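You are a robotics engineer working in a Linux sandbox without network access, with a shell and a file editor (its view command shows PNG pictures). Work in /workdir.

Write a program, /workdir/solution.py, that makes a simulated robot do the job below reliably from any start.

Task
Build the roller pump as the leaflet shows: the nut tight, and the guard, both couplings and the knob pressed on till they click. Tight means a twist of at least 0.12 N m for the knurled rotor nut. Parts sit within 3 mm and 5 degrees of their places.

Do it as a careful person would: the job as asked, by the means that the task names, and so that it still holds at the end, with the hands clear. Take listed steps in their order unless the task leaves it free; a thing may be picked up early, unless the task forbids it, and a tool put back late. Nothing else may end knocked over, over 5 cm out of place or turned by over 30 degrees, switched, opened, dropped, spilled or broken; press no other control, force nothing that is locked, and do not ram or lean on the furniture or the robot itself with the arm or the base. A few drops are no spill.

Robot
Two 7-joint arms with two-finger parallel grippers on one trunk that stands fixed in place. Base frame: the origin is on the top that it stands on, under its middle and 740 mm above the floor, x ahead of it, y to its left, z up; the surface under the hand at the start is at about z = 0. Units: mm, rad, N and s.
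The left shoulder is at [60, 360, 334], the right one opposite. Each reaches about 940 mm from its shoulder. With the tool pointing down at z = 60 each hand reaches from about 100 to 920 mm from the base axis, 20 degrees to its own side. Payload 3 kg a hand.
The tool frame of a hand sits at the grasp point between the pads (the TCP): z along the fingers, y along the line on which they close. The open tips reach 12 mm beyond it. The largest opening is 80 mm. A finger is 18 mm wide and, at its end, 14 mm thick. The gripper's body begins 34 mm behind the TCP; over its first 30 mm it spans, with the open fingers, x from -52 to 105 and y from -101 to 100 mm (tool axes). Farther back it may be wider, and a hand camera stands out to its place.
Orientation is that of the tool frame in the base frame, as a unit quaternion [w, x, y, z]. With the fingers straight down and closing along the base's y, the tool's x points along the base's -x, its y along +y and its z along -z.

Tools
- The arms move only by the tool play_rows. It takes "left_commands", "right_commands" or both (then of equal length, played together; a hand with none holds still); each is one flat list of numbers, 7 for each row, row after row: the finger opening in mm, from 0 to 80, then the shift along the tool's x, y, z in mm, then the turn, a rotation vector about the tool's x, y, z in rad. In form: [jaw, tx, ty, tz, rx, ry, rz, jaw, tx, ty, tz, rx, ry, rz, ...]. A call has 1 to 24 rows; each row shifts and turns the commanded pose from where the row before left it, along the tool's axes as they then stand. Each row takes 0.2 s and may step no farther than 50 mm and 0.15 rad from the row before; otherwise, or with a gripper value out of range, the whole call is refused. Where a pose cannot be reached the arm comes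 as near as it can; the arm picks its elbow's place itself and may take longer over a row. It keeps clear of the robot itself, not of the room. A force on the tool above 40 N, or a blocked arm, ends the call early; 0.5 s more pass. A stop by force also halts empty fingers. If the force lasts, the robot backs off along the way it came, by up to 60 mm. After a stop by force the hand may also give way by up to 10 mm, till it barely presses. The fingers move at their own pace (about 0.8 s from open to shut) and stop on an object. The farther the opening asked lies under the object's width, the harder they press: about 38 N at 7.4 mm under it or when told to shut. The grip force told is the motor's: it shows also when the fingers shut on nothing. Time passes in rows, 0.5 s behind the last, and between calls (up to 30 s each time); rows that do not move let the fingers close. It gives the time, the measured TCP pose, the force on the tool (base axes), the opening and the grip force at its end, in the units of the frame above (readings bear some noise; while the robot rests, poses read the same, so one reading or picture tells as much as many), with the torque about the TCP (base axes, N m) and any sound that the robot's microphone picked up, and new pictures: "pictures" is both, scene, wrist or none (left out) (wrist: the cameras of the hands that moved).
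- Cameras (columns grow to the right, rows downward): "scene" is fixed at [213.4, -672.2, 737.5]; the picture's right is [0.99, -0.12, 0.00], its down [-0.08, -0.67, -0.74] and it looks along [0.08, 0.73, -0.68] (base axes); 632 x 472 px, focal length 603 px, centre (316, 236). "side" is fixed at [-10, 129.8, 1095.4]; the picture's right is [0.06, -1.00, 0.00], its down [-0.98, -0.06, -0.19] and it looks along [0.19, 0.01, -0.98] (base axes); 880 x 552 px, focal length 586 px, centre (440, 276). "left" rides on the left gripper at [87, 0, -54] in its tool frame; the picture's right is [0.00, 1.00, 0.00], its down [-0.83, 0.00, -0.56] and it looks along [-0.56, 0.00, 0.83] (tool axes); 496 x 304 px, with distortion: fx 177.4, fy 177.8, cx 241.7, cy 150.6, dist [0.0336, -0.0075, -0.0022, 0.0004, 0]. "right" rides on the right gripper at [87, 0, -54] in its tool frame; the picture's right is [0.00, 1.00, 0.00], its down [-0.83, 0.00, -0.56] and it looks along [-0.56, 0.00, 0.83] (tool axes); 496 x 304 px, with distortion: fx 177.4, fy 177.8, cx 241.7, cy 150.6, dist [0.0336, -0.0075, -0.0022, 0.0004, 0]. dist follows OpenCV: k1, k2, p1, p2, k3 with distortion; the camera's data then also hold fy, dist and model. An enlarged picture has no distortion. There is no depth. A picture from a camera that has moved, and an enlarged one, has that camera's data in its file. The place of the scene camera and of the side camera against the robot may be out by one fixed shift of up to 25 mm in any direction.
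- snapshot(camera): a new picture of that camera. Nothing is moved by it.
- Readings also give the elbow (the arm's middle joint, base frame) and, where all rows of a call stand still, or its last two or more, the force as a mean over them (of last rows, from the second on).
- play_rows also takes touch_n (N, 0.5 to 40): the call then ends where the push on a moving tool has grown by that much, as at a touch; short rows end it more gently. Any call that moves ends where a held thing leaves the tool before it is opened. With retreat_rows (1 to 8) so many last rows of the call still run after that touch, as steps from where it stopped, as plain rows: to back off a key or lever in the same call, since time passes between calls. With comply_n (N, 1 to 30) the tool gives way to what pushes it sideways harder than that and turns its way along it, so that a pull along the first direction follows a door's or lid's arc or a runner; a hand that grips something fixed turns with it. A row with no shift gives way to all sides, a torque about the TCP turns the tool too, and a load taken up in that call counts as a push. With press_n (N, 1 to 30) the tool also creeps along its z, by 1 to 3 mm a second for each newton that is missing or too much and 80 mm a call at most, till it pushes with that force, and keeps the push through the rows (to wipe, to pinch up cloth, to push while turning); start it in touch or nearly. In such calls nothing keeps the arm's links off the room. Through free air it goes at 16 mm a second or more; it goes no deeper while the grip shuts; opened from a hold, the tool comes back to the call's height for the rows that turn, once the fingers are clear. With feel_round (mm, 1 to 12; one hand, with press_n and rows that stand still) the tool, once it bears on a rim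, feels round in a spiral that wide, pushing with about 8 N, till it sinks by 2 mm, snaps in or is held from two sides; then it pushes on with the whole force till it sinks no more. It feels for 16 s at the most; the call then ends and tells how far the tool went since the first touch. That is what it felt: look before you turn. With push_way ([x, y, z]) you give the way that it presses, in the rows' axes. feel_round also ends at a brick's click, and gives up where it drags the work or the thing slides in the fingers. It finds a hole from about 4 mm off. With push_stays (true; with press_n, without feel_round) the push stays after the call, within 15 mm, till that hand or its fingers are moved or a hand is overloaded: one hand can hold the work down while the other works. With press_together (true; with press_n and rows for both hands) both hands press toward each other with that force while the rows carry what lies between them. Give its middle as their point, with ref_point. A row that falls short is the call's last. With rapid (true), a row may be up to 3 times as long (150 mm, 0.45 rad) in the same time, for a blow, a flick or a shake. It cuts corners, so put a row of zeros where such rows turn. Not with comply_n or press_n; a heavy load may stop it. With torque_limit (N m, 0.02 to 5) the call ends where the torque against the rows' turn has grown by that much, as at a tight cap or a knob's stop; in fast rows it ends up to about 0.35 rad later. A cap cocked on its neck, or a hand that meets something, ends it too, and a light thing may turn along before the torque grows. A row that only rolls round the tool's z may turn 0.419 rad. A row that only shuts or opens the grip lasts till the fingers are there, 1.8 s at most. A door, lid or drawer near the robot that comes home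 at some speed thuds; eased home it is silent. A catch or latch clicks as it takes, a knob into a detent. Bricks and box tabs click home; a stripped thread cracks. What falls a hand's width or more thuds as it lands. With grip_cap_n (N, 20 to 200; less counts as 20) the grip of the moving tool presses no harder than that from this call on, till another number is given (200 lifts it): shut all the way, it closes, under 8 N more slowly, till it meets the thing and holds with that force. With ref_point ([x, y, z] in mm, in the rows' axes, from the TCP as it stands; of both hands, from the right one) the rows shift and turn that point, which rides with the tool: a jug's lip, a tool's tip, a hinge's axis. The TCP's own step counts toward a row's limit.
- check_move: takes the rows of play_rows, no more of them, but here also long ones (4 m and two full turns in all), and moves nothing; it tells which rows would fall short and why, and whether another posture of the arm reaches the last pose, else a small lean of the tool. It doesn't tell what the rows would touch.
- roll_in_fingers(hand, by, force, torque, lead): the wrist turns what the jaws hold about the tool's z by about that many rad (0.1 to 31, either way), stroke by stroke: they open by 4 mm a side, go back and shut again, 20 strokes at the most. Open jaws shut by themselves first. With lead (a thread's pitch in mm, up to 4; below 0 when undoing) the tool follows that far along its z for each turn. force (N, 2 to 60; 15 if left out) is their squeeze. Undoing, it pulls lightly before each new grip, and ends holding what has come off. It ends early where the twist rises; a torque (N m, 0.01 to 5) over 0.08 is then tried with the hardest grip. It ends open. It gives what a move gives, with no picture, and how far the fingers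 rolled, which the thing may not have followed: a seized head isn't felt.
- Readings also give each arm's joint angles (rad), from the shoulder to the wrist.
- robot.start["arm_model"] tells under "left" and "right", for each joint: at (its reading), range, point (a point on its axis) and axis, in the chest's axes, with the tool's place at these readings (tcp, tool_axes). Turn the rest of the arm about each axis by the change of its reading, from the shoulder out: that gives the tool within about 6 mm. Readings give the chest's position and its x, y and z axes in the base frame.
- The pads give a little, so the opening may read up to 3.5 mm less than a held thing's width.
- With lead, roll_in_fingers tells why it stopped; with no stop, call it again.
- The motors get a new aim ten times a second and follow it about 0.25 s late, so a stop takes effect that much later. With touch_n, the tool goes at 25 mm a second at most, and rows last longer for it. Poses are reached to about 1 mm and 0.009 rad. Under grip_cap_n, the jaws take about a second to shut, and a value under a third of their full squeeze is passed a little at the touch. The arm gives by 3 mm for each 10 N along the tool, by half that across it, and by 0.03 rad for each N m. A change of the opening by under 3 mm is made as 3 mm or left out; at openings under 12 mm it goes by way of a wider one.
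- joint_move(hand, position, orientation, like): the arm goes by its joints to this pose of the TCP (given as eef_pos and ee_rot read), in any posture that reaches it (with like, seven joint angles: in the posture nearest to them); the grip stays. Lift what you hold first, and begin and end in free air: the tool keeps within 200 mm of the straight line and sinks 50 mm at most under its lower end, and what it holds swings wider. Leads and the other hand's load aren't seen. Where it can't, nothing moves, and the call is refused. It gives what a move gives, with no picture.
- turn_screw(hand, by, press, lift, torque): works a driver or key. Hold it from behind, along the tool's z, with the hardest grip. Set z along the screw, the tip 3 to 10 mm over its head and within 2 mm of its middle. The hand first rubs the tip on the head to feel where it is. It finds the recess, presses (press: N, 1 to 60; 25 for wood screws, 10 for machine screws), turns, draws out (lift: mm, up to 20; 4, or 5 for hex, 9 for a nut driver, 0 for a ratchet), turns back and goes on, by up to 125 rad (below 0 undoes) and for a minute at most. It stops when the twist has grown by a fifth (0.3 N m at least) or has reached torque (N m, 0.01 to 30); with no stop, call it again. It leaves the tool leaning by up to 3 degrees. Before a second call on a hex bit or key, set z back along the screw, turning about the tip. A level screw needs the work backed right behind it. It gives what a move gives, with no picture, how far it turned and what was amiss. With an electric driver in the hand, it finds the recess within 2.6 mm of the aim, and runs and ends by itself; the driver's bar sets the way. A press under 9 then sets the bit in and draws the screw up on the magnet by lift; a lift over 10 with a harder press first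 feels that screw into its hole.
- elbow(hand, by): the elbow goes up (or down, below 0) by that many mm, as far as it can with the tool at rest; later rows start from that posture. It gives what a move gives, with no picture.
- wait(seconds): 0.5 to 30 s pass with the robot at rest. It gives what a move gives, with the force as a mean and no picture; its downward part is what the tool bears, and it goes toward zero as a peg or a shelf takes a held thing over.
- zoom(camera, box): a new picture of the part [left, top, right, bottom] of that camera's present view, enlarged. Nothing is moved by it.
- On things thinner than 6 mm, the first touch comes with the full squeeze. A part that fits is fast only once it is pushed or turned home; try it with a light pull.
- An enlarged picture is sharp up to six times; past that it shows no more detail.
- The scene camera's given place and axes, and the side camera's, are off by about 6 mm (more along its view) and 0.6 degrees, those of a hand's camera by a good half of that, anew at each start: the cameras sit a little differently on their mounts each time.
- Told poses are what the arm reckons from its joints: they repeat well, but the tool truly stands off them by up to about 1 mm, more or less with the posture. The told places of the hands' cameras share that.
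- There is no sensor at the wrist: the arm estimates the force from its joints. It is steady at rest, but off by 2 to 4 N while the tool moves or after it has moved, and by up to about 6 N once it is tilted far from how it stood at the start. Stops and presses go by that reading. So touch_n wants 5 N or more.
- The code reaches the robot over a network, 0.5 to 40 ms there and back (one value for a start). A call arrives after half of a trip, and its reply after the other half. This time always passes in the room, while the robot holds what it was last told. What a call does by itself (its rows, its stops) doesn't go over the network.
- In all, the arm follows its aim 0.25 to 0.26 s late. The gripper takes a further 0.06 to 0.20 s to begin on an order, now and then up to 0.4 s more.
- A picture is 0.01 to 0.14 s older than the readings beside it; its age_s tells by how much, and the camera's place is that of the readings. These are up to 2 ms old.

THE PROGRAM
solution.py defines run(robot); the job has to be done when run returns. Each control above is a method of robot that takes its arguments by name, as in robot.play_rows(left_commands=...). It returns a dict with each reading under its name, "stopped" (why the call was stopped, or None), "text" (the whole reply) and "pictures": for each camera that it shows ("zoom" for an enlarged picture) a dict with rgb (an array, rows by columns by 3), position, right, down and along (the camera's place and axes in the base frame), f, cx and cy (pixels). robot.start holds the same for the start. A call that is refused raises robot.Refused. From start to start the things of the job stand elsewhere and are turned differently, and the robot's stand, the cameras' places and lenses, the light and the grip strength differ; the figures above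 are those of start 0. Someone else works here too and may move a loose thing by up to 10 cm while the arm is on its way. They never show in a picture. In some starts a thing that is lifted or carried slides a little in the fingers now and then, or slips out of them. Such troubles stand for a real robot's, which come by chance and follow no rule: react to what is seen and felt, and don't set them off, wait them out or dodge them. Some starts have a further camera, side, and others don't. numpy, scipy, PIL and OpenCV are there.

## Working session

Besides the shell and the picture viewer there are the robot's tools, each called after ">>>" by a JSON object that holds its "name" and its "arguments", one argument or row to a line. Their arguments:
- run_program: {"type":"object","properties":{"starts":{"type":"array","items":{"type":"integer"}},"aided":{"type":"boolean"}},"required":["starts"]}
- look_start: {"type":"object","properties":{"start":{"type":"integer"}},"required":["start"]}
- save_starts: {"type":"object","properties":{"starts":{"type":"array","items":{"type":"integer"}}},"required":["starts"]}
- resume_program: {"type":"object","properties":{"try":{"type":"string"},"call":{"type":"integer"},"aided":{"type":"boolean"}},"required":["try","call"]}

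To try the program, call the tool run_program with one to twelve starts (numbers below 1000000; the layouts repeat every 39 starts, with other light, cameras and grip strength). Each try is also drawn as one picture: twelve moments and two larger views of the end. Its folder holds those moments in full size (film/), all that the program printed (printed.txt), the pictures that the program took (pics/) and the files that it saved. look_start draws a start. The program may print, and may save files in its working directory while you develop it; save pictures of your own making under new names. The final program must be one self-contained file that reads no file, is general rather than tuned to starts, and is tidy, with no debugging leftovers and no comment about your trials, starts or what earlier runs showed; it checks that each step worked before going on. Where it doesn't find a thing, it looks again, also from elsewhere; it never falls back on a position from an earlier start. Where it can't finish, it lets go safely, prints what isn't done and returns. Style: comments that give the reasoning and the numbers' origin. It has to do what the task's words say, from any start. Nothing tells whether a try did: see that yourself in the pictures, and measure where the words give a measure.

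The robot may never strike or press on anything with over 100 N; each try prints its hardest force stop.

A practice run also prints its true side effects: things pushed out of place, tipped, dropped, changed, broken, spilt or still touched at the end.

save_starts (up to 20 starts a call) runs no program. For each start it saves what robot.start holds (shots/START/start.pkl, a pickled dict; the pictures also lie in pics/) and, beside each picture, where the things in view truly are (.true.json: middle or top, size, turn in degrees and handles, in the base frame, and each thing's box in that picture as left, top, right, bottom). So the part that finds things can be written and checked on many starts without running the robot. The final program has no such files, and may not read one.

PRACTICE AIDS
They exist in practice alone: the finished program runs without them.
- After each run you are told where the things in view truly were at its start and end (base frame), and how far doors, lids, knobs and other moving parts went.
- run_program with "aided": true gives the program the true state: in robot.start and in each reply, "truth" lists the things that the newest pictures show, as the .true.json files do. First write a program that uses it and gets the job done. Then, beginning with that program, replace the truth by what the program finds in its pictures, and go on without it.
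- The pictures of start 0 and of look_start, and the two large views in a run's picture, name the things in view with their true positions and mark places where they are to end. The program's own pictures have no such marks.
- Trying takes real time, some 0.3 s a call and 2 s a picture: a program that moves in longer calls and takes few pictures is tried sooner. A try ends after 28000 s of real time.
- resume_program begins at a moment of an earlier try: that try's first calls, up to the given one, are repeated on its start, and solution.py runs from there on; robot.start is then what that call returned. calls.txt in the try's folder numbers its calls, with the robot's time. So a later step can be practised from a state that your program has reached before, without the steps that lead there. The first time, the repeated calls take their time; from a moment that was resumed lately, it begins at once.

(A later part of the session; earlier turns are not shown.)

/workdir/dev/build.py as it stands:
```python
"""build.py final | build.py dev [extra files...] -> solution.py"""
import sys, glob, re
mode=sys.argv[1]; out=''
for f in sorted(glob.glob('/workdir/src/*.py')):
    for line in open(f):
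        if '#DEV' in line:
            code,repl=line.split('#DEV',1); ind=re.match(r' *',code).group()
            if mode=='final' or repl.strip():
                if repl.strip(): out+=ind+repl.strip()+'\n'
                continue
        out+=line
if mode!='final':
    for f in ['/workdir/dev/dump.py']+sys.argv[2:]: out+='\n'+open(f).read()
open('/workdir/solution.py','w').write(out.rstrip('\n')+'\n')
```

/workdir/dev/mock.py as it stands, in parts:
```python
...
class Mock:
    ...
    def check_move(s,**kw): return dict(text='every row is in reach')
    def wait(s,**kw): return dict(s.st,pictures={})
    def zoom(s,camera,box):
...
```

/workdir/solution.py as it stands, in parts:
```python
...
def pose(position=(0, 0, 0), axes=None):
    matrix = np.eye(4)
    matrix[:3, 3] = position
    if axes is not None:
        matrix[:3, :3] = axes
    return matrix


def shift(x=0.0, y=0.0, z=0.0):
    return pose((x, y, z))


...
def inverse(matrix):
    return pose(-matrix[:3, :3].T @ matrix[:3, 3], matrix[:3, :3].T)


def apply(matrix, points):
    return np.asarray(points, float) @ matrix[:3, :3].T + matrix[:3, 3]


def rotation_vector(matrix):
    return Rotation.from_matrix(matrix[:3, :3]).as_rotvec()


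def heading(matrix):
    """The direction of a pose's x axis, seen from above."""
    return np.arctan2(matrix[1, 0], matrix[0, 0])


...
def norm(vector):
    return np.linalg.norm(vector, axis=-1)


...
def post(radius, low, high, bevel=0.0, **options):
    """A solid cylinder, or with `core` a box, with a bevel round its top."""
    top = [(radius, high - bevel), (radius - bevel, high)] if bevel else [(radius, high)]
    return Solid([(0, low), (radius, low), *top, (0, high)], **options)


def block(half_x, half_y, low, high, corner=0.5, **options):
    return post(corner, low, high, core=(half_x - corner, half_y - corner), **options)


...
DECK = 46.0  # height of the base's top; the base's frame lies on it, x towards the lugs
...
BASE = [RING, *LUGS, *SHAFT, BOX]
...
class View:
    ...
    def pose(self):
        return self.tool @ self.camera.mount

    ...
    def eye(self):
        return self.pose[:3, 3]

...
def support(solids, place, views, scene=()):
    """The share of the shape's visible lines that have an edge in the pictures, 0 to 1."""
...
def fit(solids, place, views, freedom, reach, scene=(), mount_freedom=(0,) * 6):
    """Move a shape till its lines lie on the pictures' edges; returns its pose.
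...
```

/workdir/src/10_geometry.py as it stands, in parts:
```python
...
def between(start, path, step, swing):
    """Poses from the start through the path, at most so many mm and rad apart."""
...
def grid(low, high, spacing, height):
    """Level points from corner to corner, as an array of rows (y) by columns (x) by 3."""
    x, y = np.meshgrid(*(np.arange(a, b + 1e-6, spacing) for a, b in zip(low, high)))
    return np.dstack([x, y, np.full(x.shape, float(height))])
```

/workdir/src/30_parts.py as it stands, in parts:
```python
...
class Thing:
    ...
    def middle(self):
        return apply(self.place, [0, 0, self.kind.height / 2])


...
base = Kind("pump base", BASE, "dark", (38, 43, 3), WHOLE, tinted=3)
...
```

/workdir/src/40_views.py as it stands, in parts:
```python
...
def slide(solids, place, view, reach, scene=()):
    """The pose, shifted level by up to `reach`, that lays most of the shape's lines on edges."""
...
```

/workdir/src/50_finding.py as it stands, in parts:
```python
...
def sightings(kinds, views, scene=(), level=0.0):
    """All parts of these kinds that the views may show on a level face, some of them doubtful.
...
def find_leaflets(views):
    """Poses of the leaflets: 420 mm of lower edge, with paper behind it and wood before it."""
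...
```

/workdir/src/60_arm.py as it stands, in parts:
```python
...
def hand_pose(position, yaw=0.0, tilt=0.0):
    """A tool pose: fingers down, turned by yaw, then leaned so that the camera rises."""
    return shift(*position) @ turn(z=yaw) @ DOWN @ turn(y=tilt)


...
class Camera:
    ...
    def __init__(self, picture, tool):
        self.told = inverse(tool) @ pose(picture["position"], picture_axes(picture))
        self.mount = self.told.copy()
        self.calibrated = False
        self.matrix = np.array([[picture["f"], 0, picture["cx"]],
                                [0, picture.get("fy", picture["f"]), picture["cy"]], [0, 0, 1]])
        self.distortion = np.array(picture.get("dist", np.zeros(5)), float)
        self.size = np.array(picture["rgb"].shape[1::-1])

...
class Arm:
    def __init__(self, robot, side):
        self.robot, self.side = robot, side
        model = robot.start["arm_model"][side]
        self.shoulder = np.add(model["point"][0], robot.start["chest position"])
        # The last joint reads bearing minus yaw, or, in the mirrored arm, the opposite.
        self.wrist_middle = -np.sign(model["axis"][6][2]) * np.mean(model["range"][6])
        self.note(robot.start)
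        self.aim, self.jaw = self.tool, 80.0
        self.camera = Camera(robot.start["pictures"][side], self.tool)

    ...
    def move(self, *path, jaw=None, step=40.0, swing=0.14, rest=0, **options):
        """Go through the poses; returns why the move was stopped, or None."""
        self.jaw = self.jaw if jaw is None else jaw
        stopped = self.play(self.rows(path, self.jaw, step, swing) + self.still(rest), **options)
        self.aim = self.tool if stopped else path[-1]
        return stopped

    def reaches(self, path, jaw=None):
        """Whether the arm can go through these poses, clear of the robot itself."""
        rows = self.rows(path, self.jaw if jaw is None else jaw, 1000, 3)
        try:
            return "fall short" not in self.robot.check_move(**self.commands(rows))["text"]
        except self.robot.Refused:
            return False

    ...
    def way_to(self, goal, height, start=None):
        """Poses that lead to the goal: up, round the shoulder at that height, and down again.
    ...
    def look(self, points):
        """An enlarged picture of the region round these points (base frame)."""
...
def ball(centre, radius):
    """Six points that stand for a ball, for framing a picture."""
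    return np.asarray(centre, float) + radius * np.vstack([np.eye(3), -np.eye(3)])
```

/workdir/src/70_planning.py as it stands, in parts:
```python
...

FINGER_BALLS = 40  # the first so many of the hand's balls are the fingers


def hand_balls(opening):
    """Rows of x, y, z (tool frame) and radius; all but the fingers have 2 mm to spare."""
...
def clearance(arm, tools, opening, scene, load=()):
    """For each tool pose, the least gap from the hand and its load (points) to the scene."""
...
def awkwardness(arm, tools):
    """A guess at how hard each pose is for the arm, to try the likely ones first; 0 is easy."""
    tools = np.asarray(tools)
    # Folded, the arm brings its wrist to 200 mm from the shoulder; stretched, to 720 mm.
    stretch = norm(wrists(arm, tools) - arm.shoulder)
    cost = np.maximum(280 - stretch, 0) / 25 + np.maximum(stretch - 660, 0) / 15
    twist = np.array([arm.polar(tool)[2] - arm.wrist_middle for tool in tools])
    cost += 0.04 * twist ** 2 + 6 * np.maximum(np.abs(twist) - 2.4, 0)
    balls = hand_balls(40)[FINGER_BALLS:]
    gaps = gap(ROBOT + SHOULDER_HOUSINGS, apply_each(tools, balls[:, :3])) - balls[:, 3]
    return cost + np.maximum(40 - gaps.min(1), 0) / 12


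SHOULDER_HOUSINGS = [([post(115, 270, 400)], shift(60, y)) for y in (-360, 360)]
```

```bash
cd /workdir && python3 - <<'E'
p='src/70_planning.py'; s=open(p).read()
s=s.replace('''    cost = np.maximum(280 - stretch, 0) / 25 + np.maximum(stretch - 660, 0) / 15
''','''    cost = np.maximum(280 - stretch, 0) / 25 + np.maximum(stretch - 640, 0) / 20
    cost[(stretch < 198) | (stretch > 730)] = np.inf
''')
s=s.replace('''

SHOULDER_HOUSINGS = [([post(115, 270, 400)], shift(60, y)) for y in (-360, 360)]
''','''

def ranked(arm, tools, opening, scene, load=(), extra=0.0):
    """(cost, index) of the tool poses that touch nothing and may be in reach, easiest first."""
    costs = awkwardness(arm, tools) + extra
    likely = np.flatnonzero(costs < 14)
    if len(likely) == 0:
        return []
    gaps = clearance(arm, np.asarray(tools)[likely], opening, scene, load)
    costs = costs[likely] + 6 / np.maximum(gaps, 1)
    return sorted((cost, index) for cost, index, room in zip(costs, likely, gaps) if room > 1)


def route(arm, goal, opening, scene, load=()):
    """The lowest way to the goal that stays clear, or None. Low, a slipped part won't fall far."""
    scene = [*scene, ([block(2000, 2000, 0, 45)], pose())]  # loose things may be anywhere
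    wanted = min(14, clearance(arm, [arm.aim, goal], opening, scene, load).min() - 1)
    for height in (0, 130, 170, 220, 300, 400):
        path = arm.way_to(goal, height)
        if clearance(arm, between(arm.aim, path, 15, 0.15), opening, scene, load).min() > wanted:
            return path
    return None
''').replace('''are the fingers

''','''are the fingers
SHOULDER_HOUSINGS = [([post(115, 270, 400)], shift(60, y)) for y in (-360, 360)]

''',1)
open(p,'w').write(s)
p='src/60_arm.py'; s=open(p).read()
s=s.replace('''        self.aim = self.tool if stopped else path[-1]
        return stopped
''','''        # The aim carries over from call to call, unless the arm was stopped or fell short.
        self.aim = self.tool if stopped or not self.is_at(path[-1], 6) else path[-1]
        return stopped

    def is_at(self, goal, within):
        error = inverse(goal) @ self.tool
        return norm(error[:3, 3]) < within and norm(rotation_vector(error)) < within / 60
''')
s=s.replace('''        self.calibrated = False
''','')
s=s.replace('''        self.robot, self.side = robot, side
''','''        self.robot, self.side, self.outward = robot, side, 1 if side == "left" else -1
''')
open(p,'w').write(s)
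E
cat > src/80_bench.py <<'E'

# ---------------------------------------------------------------------------------------------
# The bench: both arms, and what is known of the table
# ---------------------------------------------------------------------------------------------

class Unfinished(Exception):
    """The job can't be carried on; the text says why."""


# Places (x, y on the arm's own side) from which a camera looks straight down from 510 mm. The
# first shows the whole work area; the others show what the pump or the fingers hid from there.
LOOKOUTS = [(430, 230), (370, -20), (440, 470), (500, 120)]
PARTS = [rotor, roller, plate, nut, cassette, guard, knob, inlet, outlet]


class Bench:
    def __init__(self, robot):
        self.robot = robot
        self.arms = [Arm(robot, side) for side in ("left", "right")]
        self.fixed = []  # the leaflets
        self.base = {}  # the base's pose as each arm reckons it; they differ by a millimetre
        self.loose = []  # things on the table
        self.built = []  # things on the pump, placed in the base's frame

    def scene(self, arm, without=None):
        """All that could be touched or hide something, as a list of (solids, pose)."""
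        scene = list(self.fixed)
        if arm in self.base:
            scene.append((BASE, self.base[arm]))
            scene += [(thing.kind.solids, self.base[arm] @ thing.place) for thing in self.built]
        return scene + [(thing.kind.solids, thing.place)
                        for thing in self.loose if thing is not without]

    def way(self, arm, goal, opening, load=(), then=()):
        """A way to the goal that is clear and in reach, as are the poses after it; or None."""
        path = route(arm, goal, opening, self.scene(arm), load)
        return path if path and arm.reaches([*path, *then], opening) else None

    def go(self, arm, goal, jaw=None, load=()):
        """Travel through free air; returns whether the hand arrived."""
        opening = arm.width if jaw is None else max(jaw, arm.width)
        path = self.way(arm, goal, opening, load)
        return bool(path) and not arm.move(*path, jaw=jaw, rest=1) and arm.is_at(goal, 4)

    def park(self, arm):
        """Swing an arm out to its side, high over the table, where the other can pass it."""
        goal = hand_pose((210, arm.outward * 760, 420), arm.outward * 1.2)
        if not arm.is_at(goal, 10) and not self.go(arm, goal):
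            arm.move(shift(z=max(300 - arm.aim[2, 3], 0)) @ arm.aim)
            self.robot.joint_move(hand=arm.side)

    def use(self, arm):
        for other in self.arms:
            if other is not arm:
                self.park(other)

    def overlook(self, arm, lookout):
        """Go to a lookout; returns the whole view and four enlarged quarters, or nothing."""
        x, y = lookout[0], arm.outward * lookout[1]
        if not self.go(arm, hand_pose((x, y, 420), tilt=0.65), jaw=80):
            return []
        views = [arm.look(ball((x, y, 0), 900))]
        for ahead, aside in itertools.product((120, 420), (y - 170, y + 170)):
            corners = grid((ahead - 160, aside - 200), (ahead + 160, aside + 200), 80, 0)
            views.append(arm.look(corners.reshape(-1, 3)))
        return views

    def survey(self):
        """Find the leaflets and the base, calibrate both cameras on it, then find the parts."""
        TAG[0] = 'survey'  #DEV
        views = [view for arm in self.arms for view in self.overlook(arm, LOOKOUTS[0])]
        self.fixed = [(LEAFLET, place) for place in find_leaflets(views[::5])]
        views = [view for k, view in enumerate(views) if k % 5]
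        for arm, lookout in itertools.product(self.arms, LOOKOUTS[1:]):
            found = sightings([base], views, self.fixed + ROBOT, DECK)
            if found and found[0].score > 0.55:
                break
            self.use(arm)
            views += self.overlook(arm, lookout)[1:]
        else:
            raise Unfinished("the pump's base was not found")
        self.base = {arm: found[0].place for arm in self.arms}
        for arm in self.arms:
            self.use(arm)
            self.calibrate(arm)
        self.loose = sightings(PARTS, views, self.scene(self.arms[0]) + ROBOT)

    def calibrate(self, arm):
        """Find how the hand's camera truly sits, from views of the base's ring from all round.

        An error of the mount turns with the hand while the base stays put, which tells the two
        apart; the leaning views do so for the error along the tool.
        """
        TAG[0] = 'calibrate'  #DEV
        place, views = self.base[arm], []
        stud = place[:3, 3]
        bearing = np.arctan2(*(stud - arm.shoulder)[1::-1])
        for k, twist in enumerate(np.linspace(-2.1, 2.1, 6) + arm.wrist_middle):
            choices = list(itertools.product((0, -0.3, 0.3), (-0.3, 0, 0.3, 0.6)))
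            # The ring lies 100 mm beyond the finger tips, a little towards the camera.
            tools = [hand_pose(stud, bearing - twist + yaw, tilt) @ shift(-25, 0, -110)
                     for yaw, tilt in choices]
            liking = [abs(yaw) + 3 * abs(tilt - (0.6 if k % 2 else -0.3)) for yaw, tilt in choices]
            for _, index in ranked(arm, tools, 80, self.scene(arm), extra=liking)[:5]:
                if self.go(arm, tools[index], jaw=80):
                    views.append(arm.look(ball(apply(place, (22, 0, 5)), 80)))
                    break
        if len(views) < 3:
            raise Unfinished(f"the {arm.side} camera could not be brought over the base")
        seen = [fit(BASE, slide(BASE, place, view, 14), [view], (5, 5, 5, 0, 0, 0.05), 3)
                for view in views]
        system = np.vstack([np.hstack([np.eye(3), -view.pose[:3, :3]]) for view in views])
        offsets = np.concatenate([each[:3, 3] - stud for each in seen])
        error = np.linalg.solve(system.T @ system + 0.01 * np.eye(6), system.T @ offsets)
        arm.camera.mount = arm.camera.mount @ shift(*error[3:])
        self.base[arm] = fit(BASE, shift(*error[:3]) @ place, views, (2, 2, 2, 0.003, 0.003, 0.03),
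                             2.5, mount_freedom=(2, 2, 2, 0.01, 0.01, 0.01))
        note('calibrated', arm.side, len(views), 'first', error, 'mount', (inverse(arm.camera.told) @ arm.camera.mount)[:3, 3], np.degrees(rotation_vector(inverse(arm.camera.told) @ arm.camera.mount)), 'base', self.base[arm][:3, 3], np.degrees(heading(self.base[arm])), [round(support(BASE, self.base[arm], [view]), 2) for view in views])  #DEV
E
cat > dev/dump.py <<'E'
import pickle, time, os
np.set_printoptions(precision=2, suppress=True, linewidth=200)
_DUMPS = [0]; TAG = ['']; _T0 = time.time(); STATE = {}
def DUMP(arm, view, picture, **extra):
    _DUMPS[0] += 1
    pickle.dump(dict(picture=picture, tool=view.tool, mount=arm.camera.mount, told=arm.camera.told, side=arm.side, width=arm.width, tag=TAG[0], joints=arm.joints, **STATE, **extra), open(f'v{_DUMPS[0]:03d}.pkl', 'wb'))
    view.number = _DUMPS[0]
def note(*args):
    args = [f'{a:.2f}' if isinstance(a, float) else a for a in args]
    with open('log.txt', 'a') as f: print(f'[{time.time() - _T0:.0f}s v{_DUMPS[0]}]', *args, file=f)
E
cat > dev/x_models.py <<'E'
def run(robot):
    b = Bench(robot); b.survey()
    note('loose', [(t.kind.name, t.middle.round(), round(t.score, 2)) for t in b.loose])
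    arm = b.arms[1]; B = b.base[arm]
    targets = [('base', B, apply(B, (22, 0, -20)), 130), ('knobshaft', B, apply(B, (93, -38, 8)), 24), ('stud', B, apply(B, (0, 0, 22)), 32)]
    seen = set()
    for t in b.loose:
        if t.kind not in seen and t.score > 0.5 and t.kind is not outlet and 280 < norm(t.middle - arm.shoulder * [1, 1, 0]) < 720:
            seen.add(t.kind); targets.append((t.kind.name, t.place, t.middle, t.kind.radius + 12))
    for name, place, c, size in targets:
        TAG[0] = name; STATE['place'] = place
        n = 0
        for k in range(5):
            ch = list(itertools.product((0, -0.3, 0.3), (-0.3, 0, 0.3, 0.6)))
            tools = [shift(z=max(0, 62 - c[2] - size)) @ hand_pose(c, k * 1.257 + y, t) @ shift(-8, 0, -40 - size) for y, t in ch]
            like = [abs(y) + 4 * abs(t - (0.3 if k % 2 else -0.3)) for y, t in ch]
            for _, i in ranked(arm, tools, 80, b.scene(arm), extra=like)[:4]:
                if b.go(arm, tools[i], jaw=80):
                    arm.look(ball(c, size)); n += 1
                    break
        note(name, n, 'views')
E
python3 - <<'E'
p='/workdir/dev/mock.py'; s=open(p).read()
s=s.replace("    def wait(s,**kw)","    def joint_move(s,**kw): return dict(s.st,pictures={})\n    def wait(s,**kw)")
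open(p,'w').write(s)
E
python3 dev/build.py dev dev/x_models.py && python3 -m pyflakes solution.py; python3 dev/mock.py 2>&1 | tail -3
```

```text
  File "/workdir/solution.py", line 944, in survey
    raise Unfinished("the pump's base was not found")
<run_path>.Unfinished: the pump's base was not found
python3.13: No module named pyflakes
```

```bash
cd /workdir && cat >> dev/build.py <<'E'
import symtable, builtins, ast
top=symtable.symtable(out,'solution.py','exec'); known={s.get_name() for s in top.get_symbols() if s.is_assigned() or s.is_imported() or s.is_namespace()}|set(dir(builtins))
used=set()
def walk(t):
    for s in t.get_symbols():
        if s.is_referenced() and (t is top or s.is_global()):
            used.add(s.get_name())
            if s.get_name() not in known: print('UNDEFINED',s.get_name(),'in',t.get_name())
    for c in t.get_children(): walk(c)
walk(top)
tree=ast.parse(out); attrs={n.attr for n in ast.walk(tree) if isinstance(n,ast.Attribute) and isinstance(n.ctx,ast.Load)}
defs={n.name for n in ast.walk(tree) if isinstance(n,ast.FunctionDef)}|{n.attr for n in ast.walk(tree) if isinstance(n,ast.Attribute) and isinstance(n.ctx,ast.Store)}|{n.target.id for n in ast.walk(tree) if isinstance(n,ast.AnnAssign)}
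for n in ast.walk(tree):
    if isinstance(n,ast.Attribute) and isinstance(n.value,ast.Name) and n.value.id in('self','arm','bench','view','kind','thing') and n.attr not in defs: print('NO ATTRIBUTE',n.value.id,n.attr,n.lineno)
if mode=='final':
    print('unused:',sorted((known-set(dir(builtins))-used-{'run'})|{d for d in defs if d not in attrs and d not in used and not d.startswith('__') and d!='run'}))
    print('long lines:',[i+1 for i,l in enumerate(out.split('\n')) if len(l)>100], 'lines',out.count('\n'))
E
python3 dev/build.py dev dev/x_models.py
```

```text
(no output)
```

>>> {"name": "run_program", "arguments": {
  "starts": [7,12]
}}

```text
start 7: the program ran to its end; ended at 152 s after 242 calls; force stops 0; side effects: none; picture: runs/015_start7/film.png
truly, at the start (base frame, mm): pump rotor middle [117.0, -49.0, 16.0], turned 98.0 degrees; nylon roller middle [384.0, 52.0, 9.0], turned -139.0 degrees; nylon roller middle [380.0, 159.0, 9.0], turned 152.0 degrees; nylon roller middle [127.0, 23.0, 9.0], turned 88.0 degrees; nylon roller middle [367.0, -16.0, 9.0], turned 141.0 degrees; rotor plate middle [163.0, 166.0, 4.0], turned -127.0 degrees; hose cassette middle [407.0, -155.0, 25.0], turned -15.0 degrees; knurled rotor nut middle [228.0, 229.0, 7.0], turned -177.0 degrees; rotor guard middle [227.0, -233.0, 12.0], turned -95.0 degrees; inlet coupling middle [461.0, 95.0, 9.0], turned -31.0 degrees; outlet coupling middle [320.0, 126.0, 9.0], turned 50.0 degrees; speed knob middle [338.0, -280.0, 9.0], turned -118.0 degrees; pump leaflet middle [619.0, -50.0, 133.0], turned -90.0 degrees
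truly, at the end (base frame, mm): pump rotor middle [117.0, -49.0, 16.0], turned 98.0 degrees; nylon roller middle [384.0, 52.0, 9.0], turned -139.0 degrees; nylon roller middle [380.0, 159.0, 9.0], turned 152.0 degrees; nylon roller middle [127.0, 23.0, 9.0], turned 88.0 degrees; nylon roller middle [367.0, -16.0, 9.0], turned 141.0 degrees; rotor plate middle [163.0, 166.0, 4.0], turned -127.0 degrees; hose cassette middle [407.0, -155.0, 25.0], turned -15.0 degrees; knurled rotor nut middle [228.0, 229.0, 7.0], turned -177.0 degrees; rotor guard middle [227.0, -233.0, 12.0], turned -95.0 degrees; inlet coupling middle [461.0, 95.0, 9.0], turned -31.0 degrees; outlet coupling middle [320.0, 126.0, 9.0], turned 50.0 degrees; speed knob middle [338.0, -280.0, 9.0], turned -118.0 degrees; pump leaflet middle [619.0, -50.0, 133.0], turned -90.0 degrees; meter chassis middle [275.0, 750.0, 32.0], turned -90.0 degrees

start 12: the program ran to its end; ended at 226 s after 203 calls; force stops 0; side effects: none; picture: runs/015_start12/film.png
truly, at the start (base frame, mm): pump rotor middle [240.0, 275.0, 16.0], turned 117.0 degrees; nylon roller middle [414.0, 202.0, 9.0], turned -83.0 degrees; nylon roller middle [197.0, 107.0, 9.0], turned -134.0 degrees; nylon roller middle [362.0, 118.0, 9.0], turned -64.0 degrees; nylon roller middle [425.0, 109.0, 9.0], turned -94.0 degrees; rotor plate middle [387.0, 22.0, 4.0], turned 64.0 degrees; hose cassette middle [215.0, -255.0, 25.0], turned 146.0 degrees; knurled rotor nut middle [368.0, 202.0, 7.0], turned -128.0 degrees; rotor guard middle [303.0, -470.0, 12.0], turned 96.0 degrees; inlet coupling middle [375.0, -61.0, 9.0], turned -33.0 degrees; outlet coupling middle [340.0, -221.0, 9.0], turned 45.0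 degrees; speed knob middle [422.0, -308.0, 9.0], turned 109.0 degrees; pump leaflet middle [615.0, -46.0, 133.0], turned -90.0 degrees
truly, at the end (base frame, mm): pump rotor middle [240.0, 275.0, 16.0], turned 117.0 degrees; nylon roller middle [414.0, 202.0, 9.0], turned -83.0 degrees; nylon roller middle [197.0, 107.0, 9.0], turned -134.0 degrees; nylon roller middle [362.0, 118.0, 9.0], turned -64.0 degrees; nylon roller middle [425.0, 109.0, 9.0], turned -94.0 degrees; rotor plate middle [387.0, 22.0, 4.0], turned 64.0 degrees; hose cassette middle [215.0, -255.0, 25.0], turned 146.0 degrees; knurled rotor nut middle [368.0, 202.0, 7.0], turned -128.0 degrees; rotor guard middle [303.0, -470.0, 12.0], turned 96.0 degrees; inlet coupling middle [375.0, -61.0, 9.0], turned -33.0 degrees; outlet coupling middle [340.0, -221.0, 9.0], turned 45.0 degrees; speed knob middle [422.0, -308.0, 9.0], turned 109.0 degrees; thumb nut middle [360.0, 455.0, 9.0], turned 90.0 degrees; display module middle [275.0, 485.0, 7.0], turned -90.0 degrees; thumb nut middle [360.0, 520.0, 9.0], turned 90.0 degrees; main board middle [275.0, 575.0, 25.0], turned -90.0 degrees
```

```bash
cd /workdir && tail -n 30 runs/015_*/log.txt | cut -c1-700
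```

```text
==> runs/015_start12/log.txt <==
[20s v16] calibrated left 6 first [ 1.52 -1.29  0.26 -1.15  1.05 -2.22] mount [-1.53  0.55 -2.33] [-0.16  0.14 -0.09] base [275.16 -27.96  46.27] -90.13 [0.89, 0.98, 0.93, 0.99, 0.9, 0.98]
[36s v22] calibrated right 6 first [ 1.48 -1.38  0.13  0.83  1.55  0.29] mount [1.6  1.44 0.23] [-0.04 -0.2  -0.27] base [275.18 -28.15  46.18] -90.02 [0.82, 0.98, 0.93, 0.98, 0.9, 0.98]
[42s v22] loose [('knob', array([ 422., -308.,    8.]), np.float64(1.0)), ('nut', array([368., 201.,   7.]), np.float64(1.0)), ('roller', array([415., 200.,   9.]), np.float64(0.95)), ('guard', array([ 303., -469.,   12.]), np.float64(0.94)), ('plate', array([387.,  20.,   4.]), np.float64(0.93)), ('roller', array([198., 106.,   9.]), np.float64(0.91)), ('roller', array([426., 107.,   9.]), np.float64(0.91)), ('cassette', array([ 225., -262.,   24.]), np.float64(0.86)), ('roller', array([362., 116.,   9.]), np.float64(0.83)), ('inlet coupling', array([375., -63.,   8.]), np.float64(0.79)), ('rotor', array([241., 274.,  16.]), np.float64(0.7)), ('outlet coupling', array([ 340., -221.,    8.])
[54s v27] base 5 views
[62s v32] knobshaft 5 views
[75s v37] stud 5 views
[85s v42] knob 5 views
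[95s v47] nut 5 views
[105s v52] roller 5 views
[115s v57] plate 5 views
[125s v62] inlet coupling 5 views
[133s v66] rotor 4 views

==> runs/015_start7/log.txt <==
[20s v16] calibrated left 6 first [ 1.45 -1.48  0.3   2.09  3.14  0.07] mount [ 2.01  2.06 -0.09] [-0.33 -0.    0.11] base [274.88 -27.82  46.27] -89.78 [0.89, 0.99, 0.94, 0.98, 0.9, 0.95]
[38s v22] calibrated right 6 first [ 1.73 -1.79  0.24 -2.56  0.12 -1.22] mount [-3.04 -0.49 -1.32] [-0.19  0.14  0.12] base [275.22 -28.19  46.23] -90.03 [0.87, 0.98, 0.91, 0.98, 0.94, 0.99]
[43s v22] loose [('guard', array([ 228., -232.,   12.]), np.float64(1.0)), ('knob', array([ 337., -280.,    8.]), np.float64(1.0)), ('plate', array([162., 167.,   4.]), np.float64(0.92)), ('roller', array([379., 159.,   9.]), np.float64(0.9)), ('roller', array([384.,  52.,   9.]), np.float64(0.89)), ('nut', array([226., 229.,   7.]), np.float64(0.89)), ('roller', array([126.,  24.,   9.]), np.float64(0.85)), ('roller', array([367., -16.,   9.]), np.float64(0.84)), ('outlet coupling', array([319., 126.,   8.]), np.float64(0.82)), ('cassette', array([ 394., -151.,   24.]), np.float64(0.8)), ('rotor', array([116., -49.,  16.]), np.float64(0.76)), ('inlet coupling', array([460.,  96.,   8.]), np
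[55s v27] base 5 views
[63s v32] knobshaft 5 views
[76s v37] stud 5 views
[87s v42] knob 5 views
[92s v42] plate 0 views
[96s v42] roller 0 views
[101s v42] nut 0 views
[106s v43] cassette 1 views
[110s v43] rotor 0 views
[114s v43] inlet coupling 0 views
```

```bash
cd /workdir && wc -l src/*.py dev/*.py
```

```text
   10 src/00_head.py
   86 src/10_geometry.py
  152 src/20_shapes.py
   77 src/30_parts.py
  153 src/40_views.py
  161 src/50_finding.py
  148 src/60_arm.py
   76 src/70_planning.py
  118 src/80_bench.py
   19 dev/ba1.py
   27 dev/ba2.py
   25 dev/ba3.py
   74 dev/base.py
   31 dev/build.py
   39 dev/colstat.py
   10 dev/dump.py
   95 dev/fitdev.py
   42 dev/lib.py
   30 dev/mock.py
   16 dev/mont.py
   14 dev/overview.py
   23 dev/t_find.py
   21 dev/x_models.py
   21 dev/x_reach.py
   16 dev/x_survey.py
   24 dev/x_under.py
 1508 total
```

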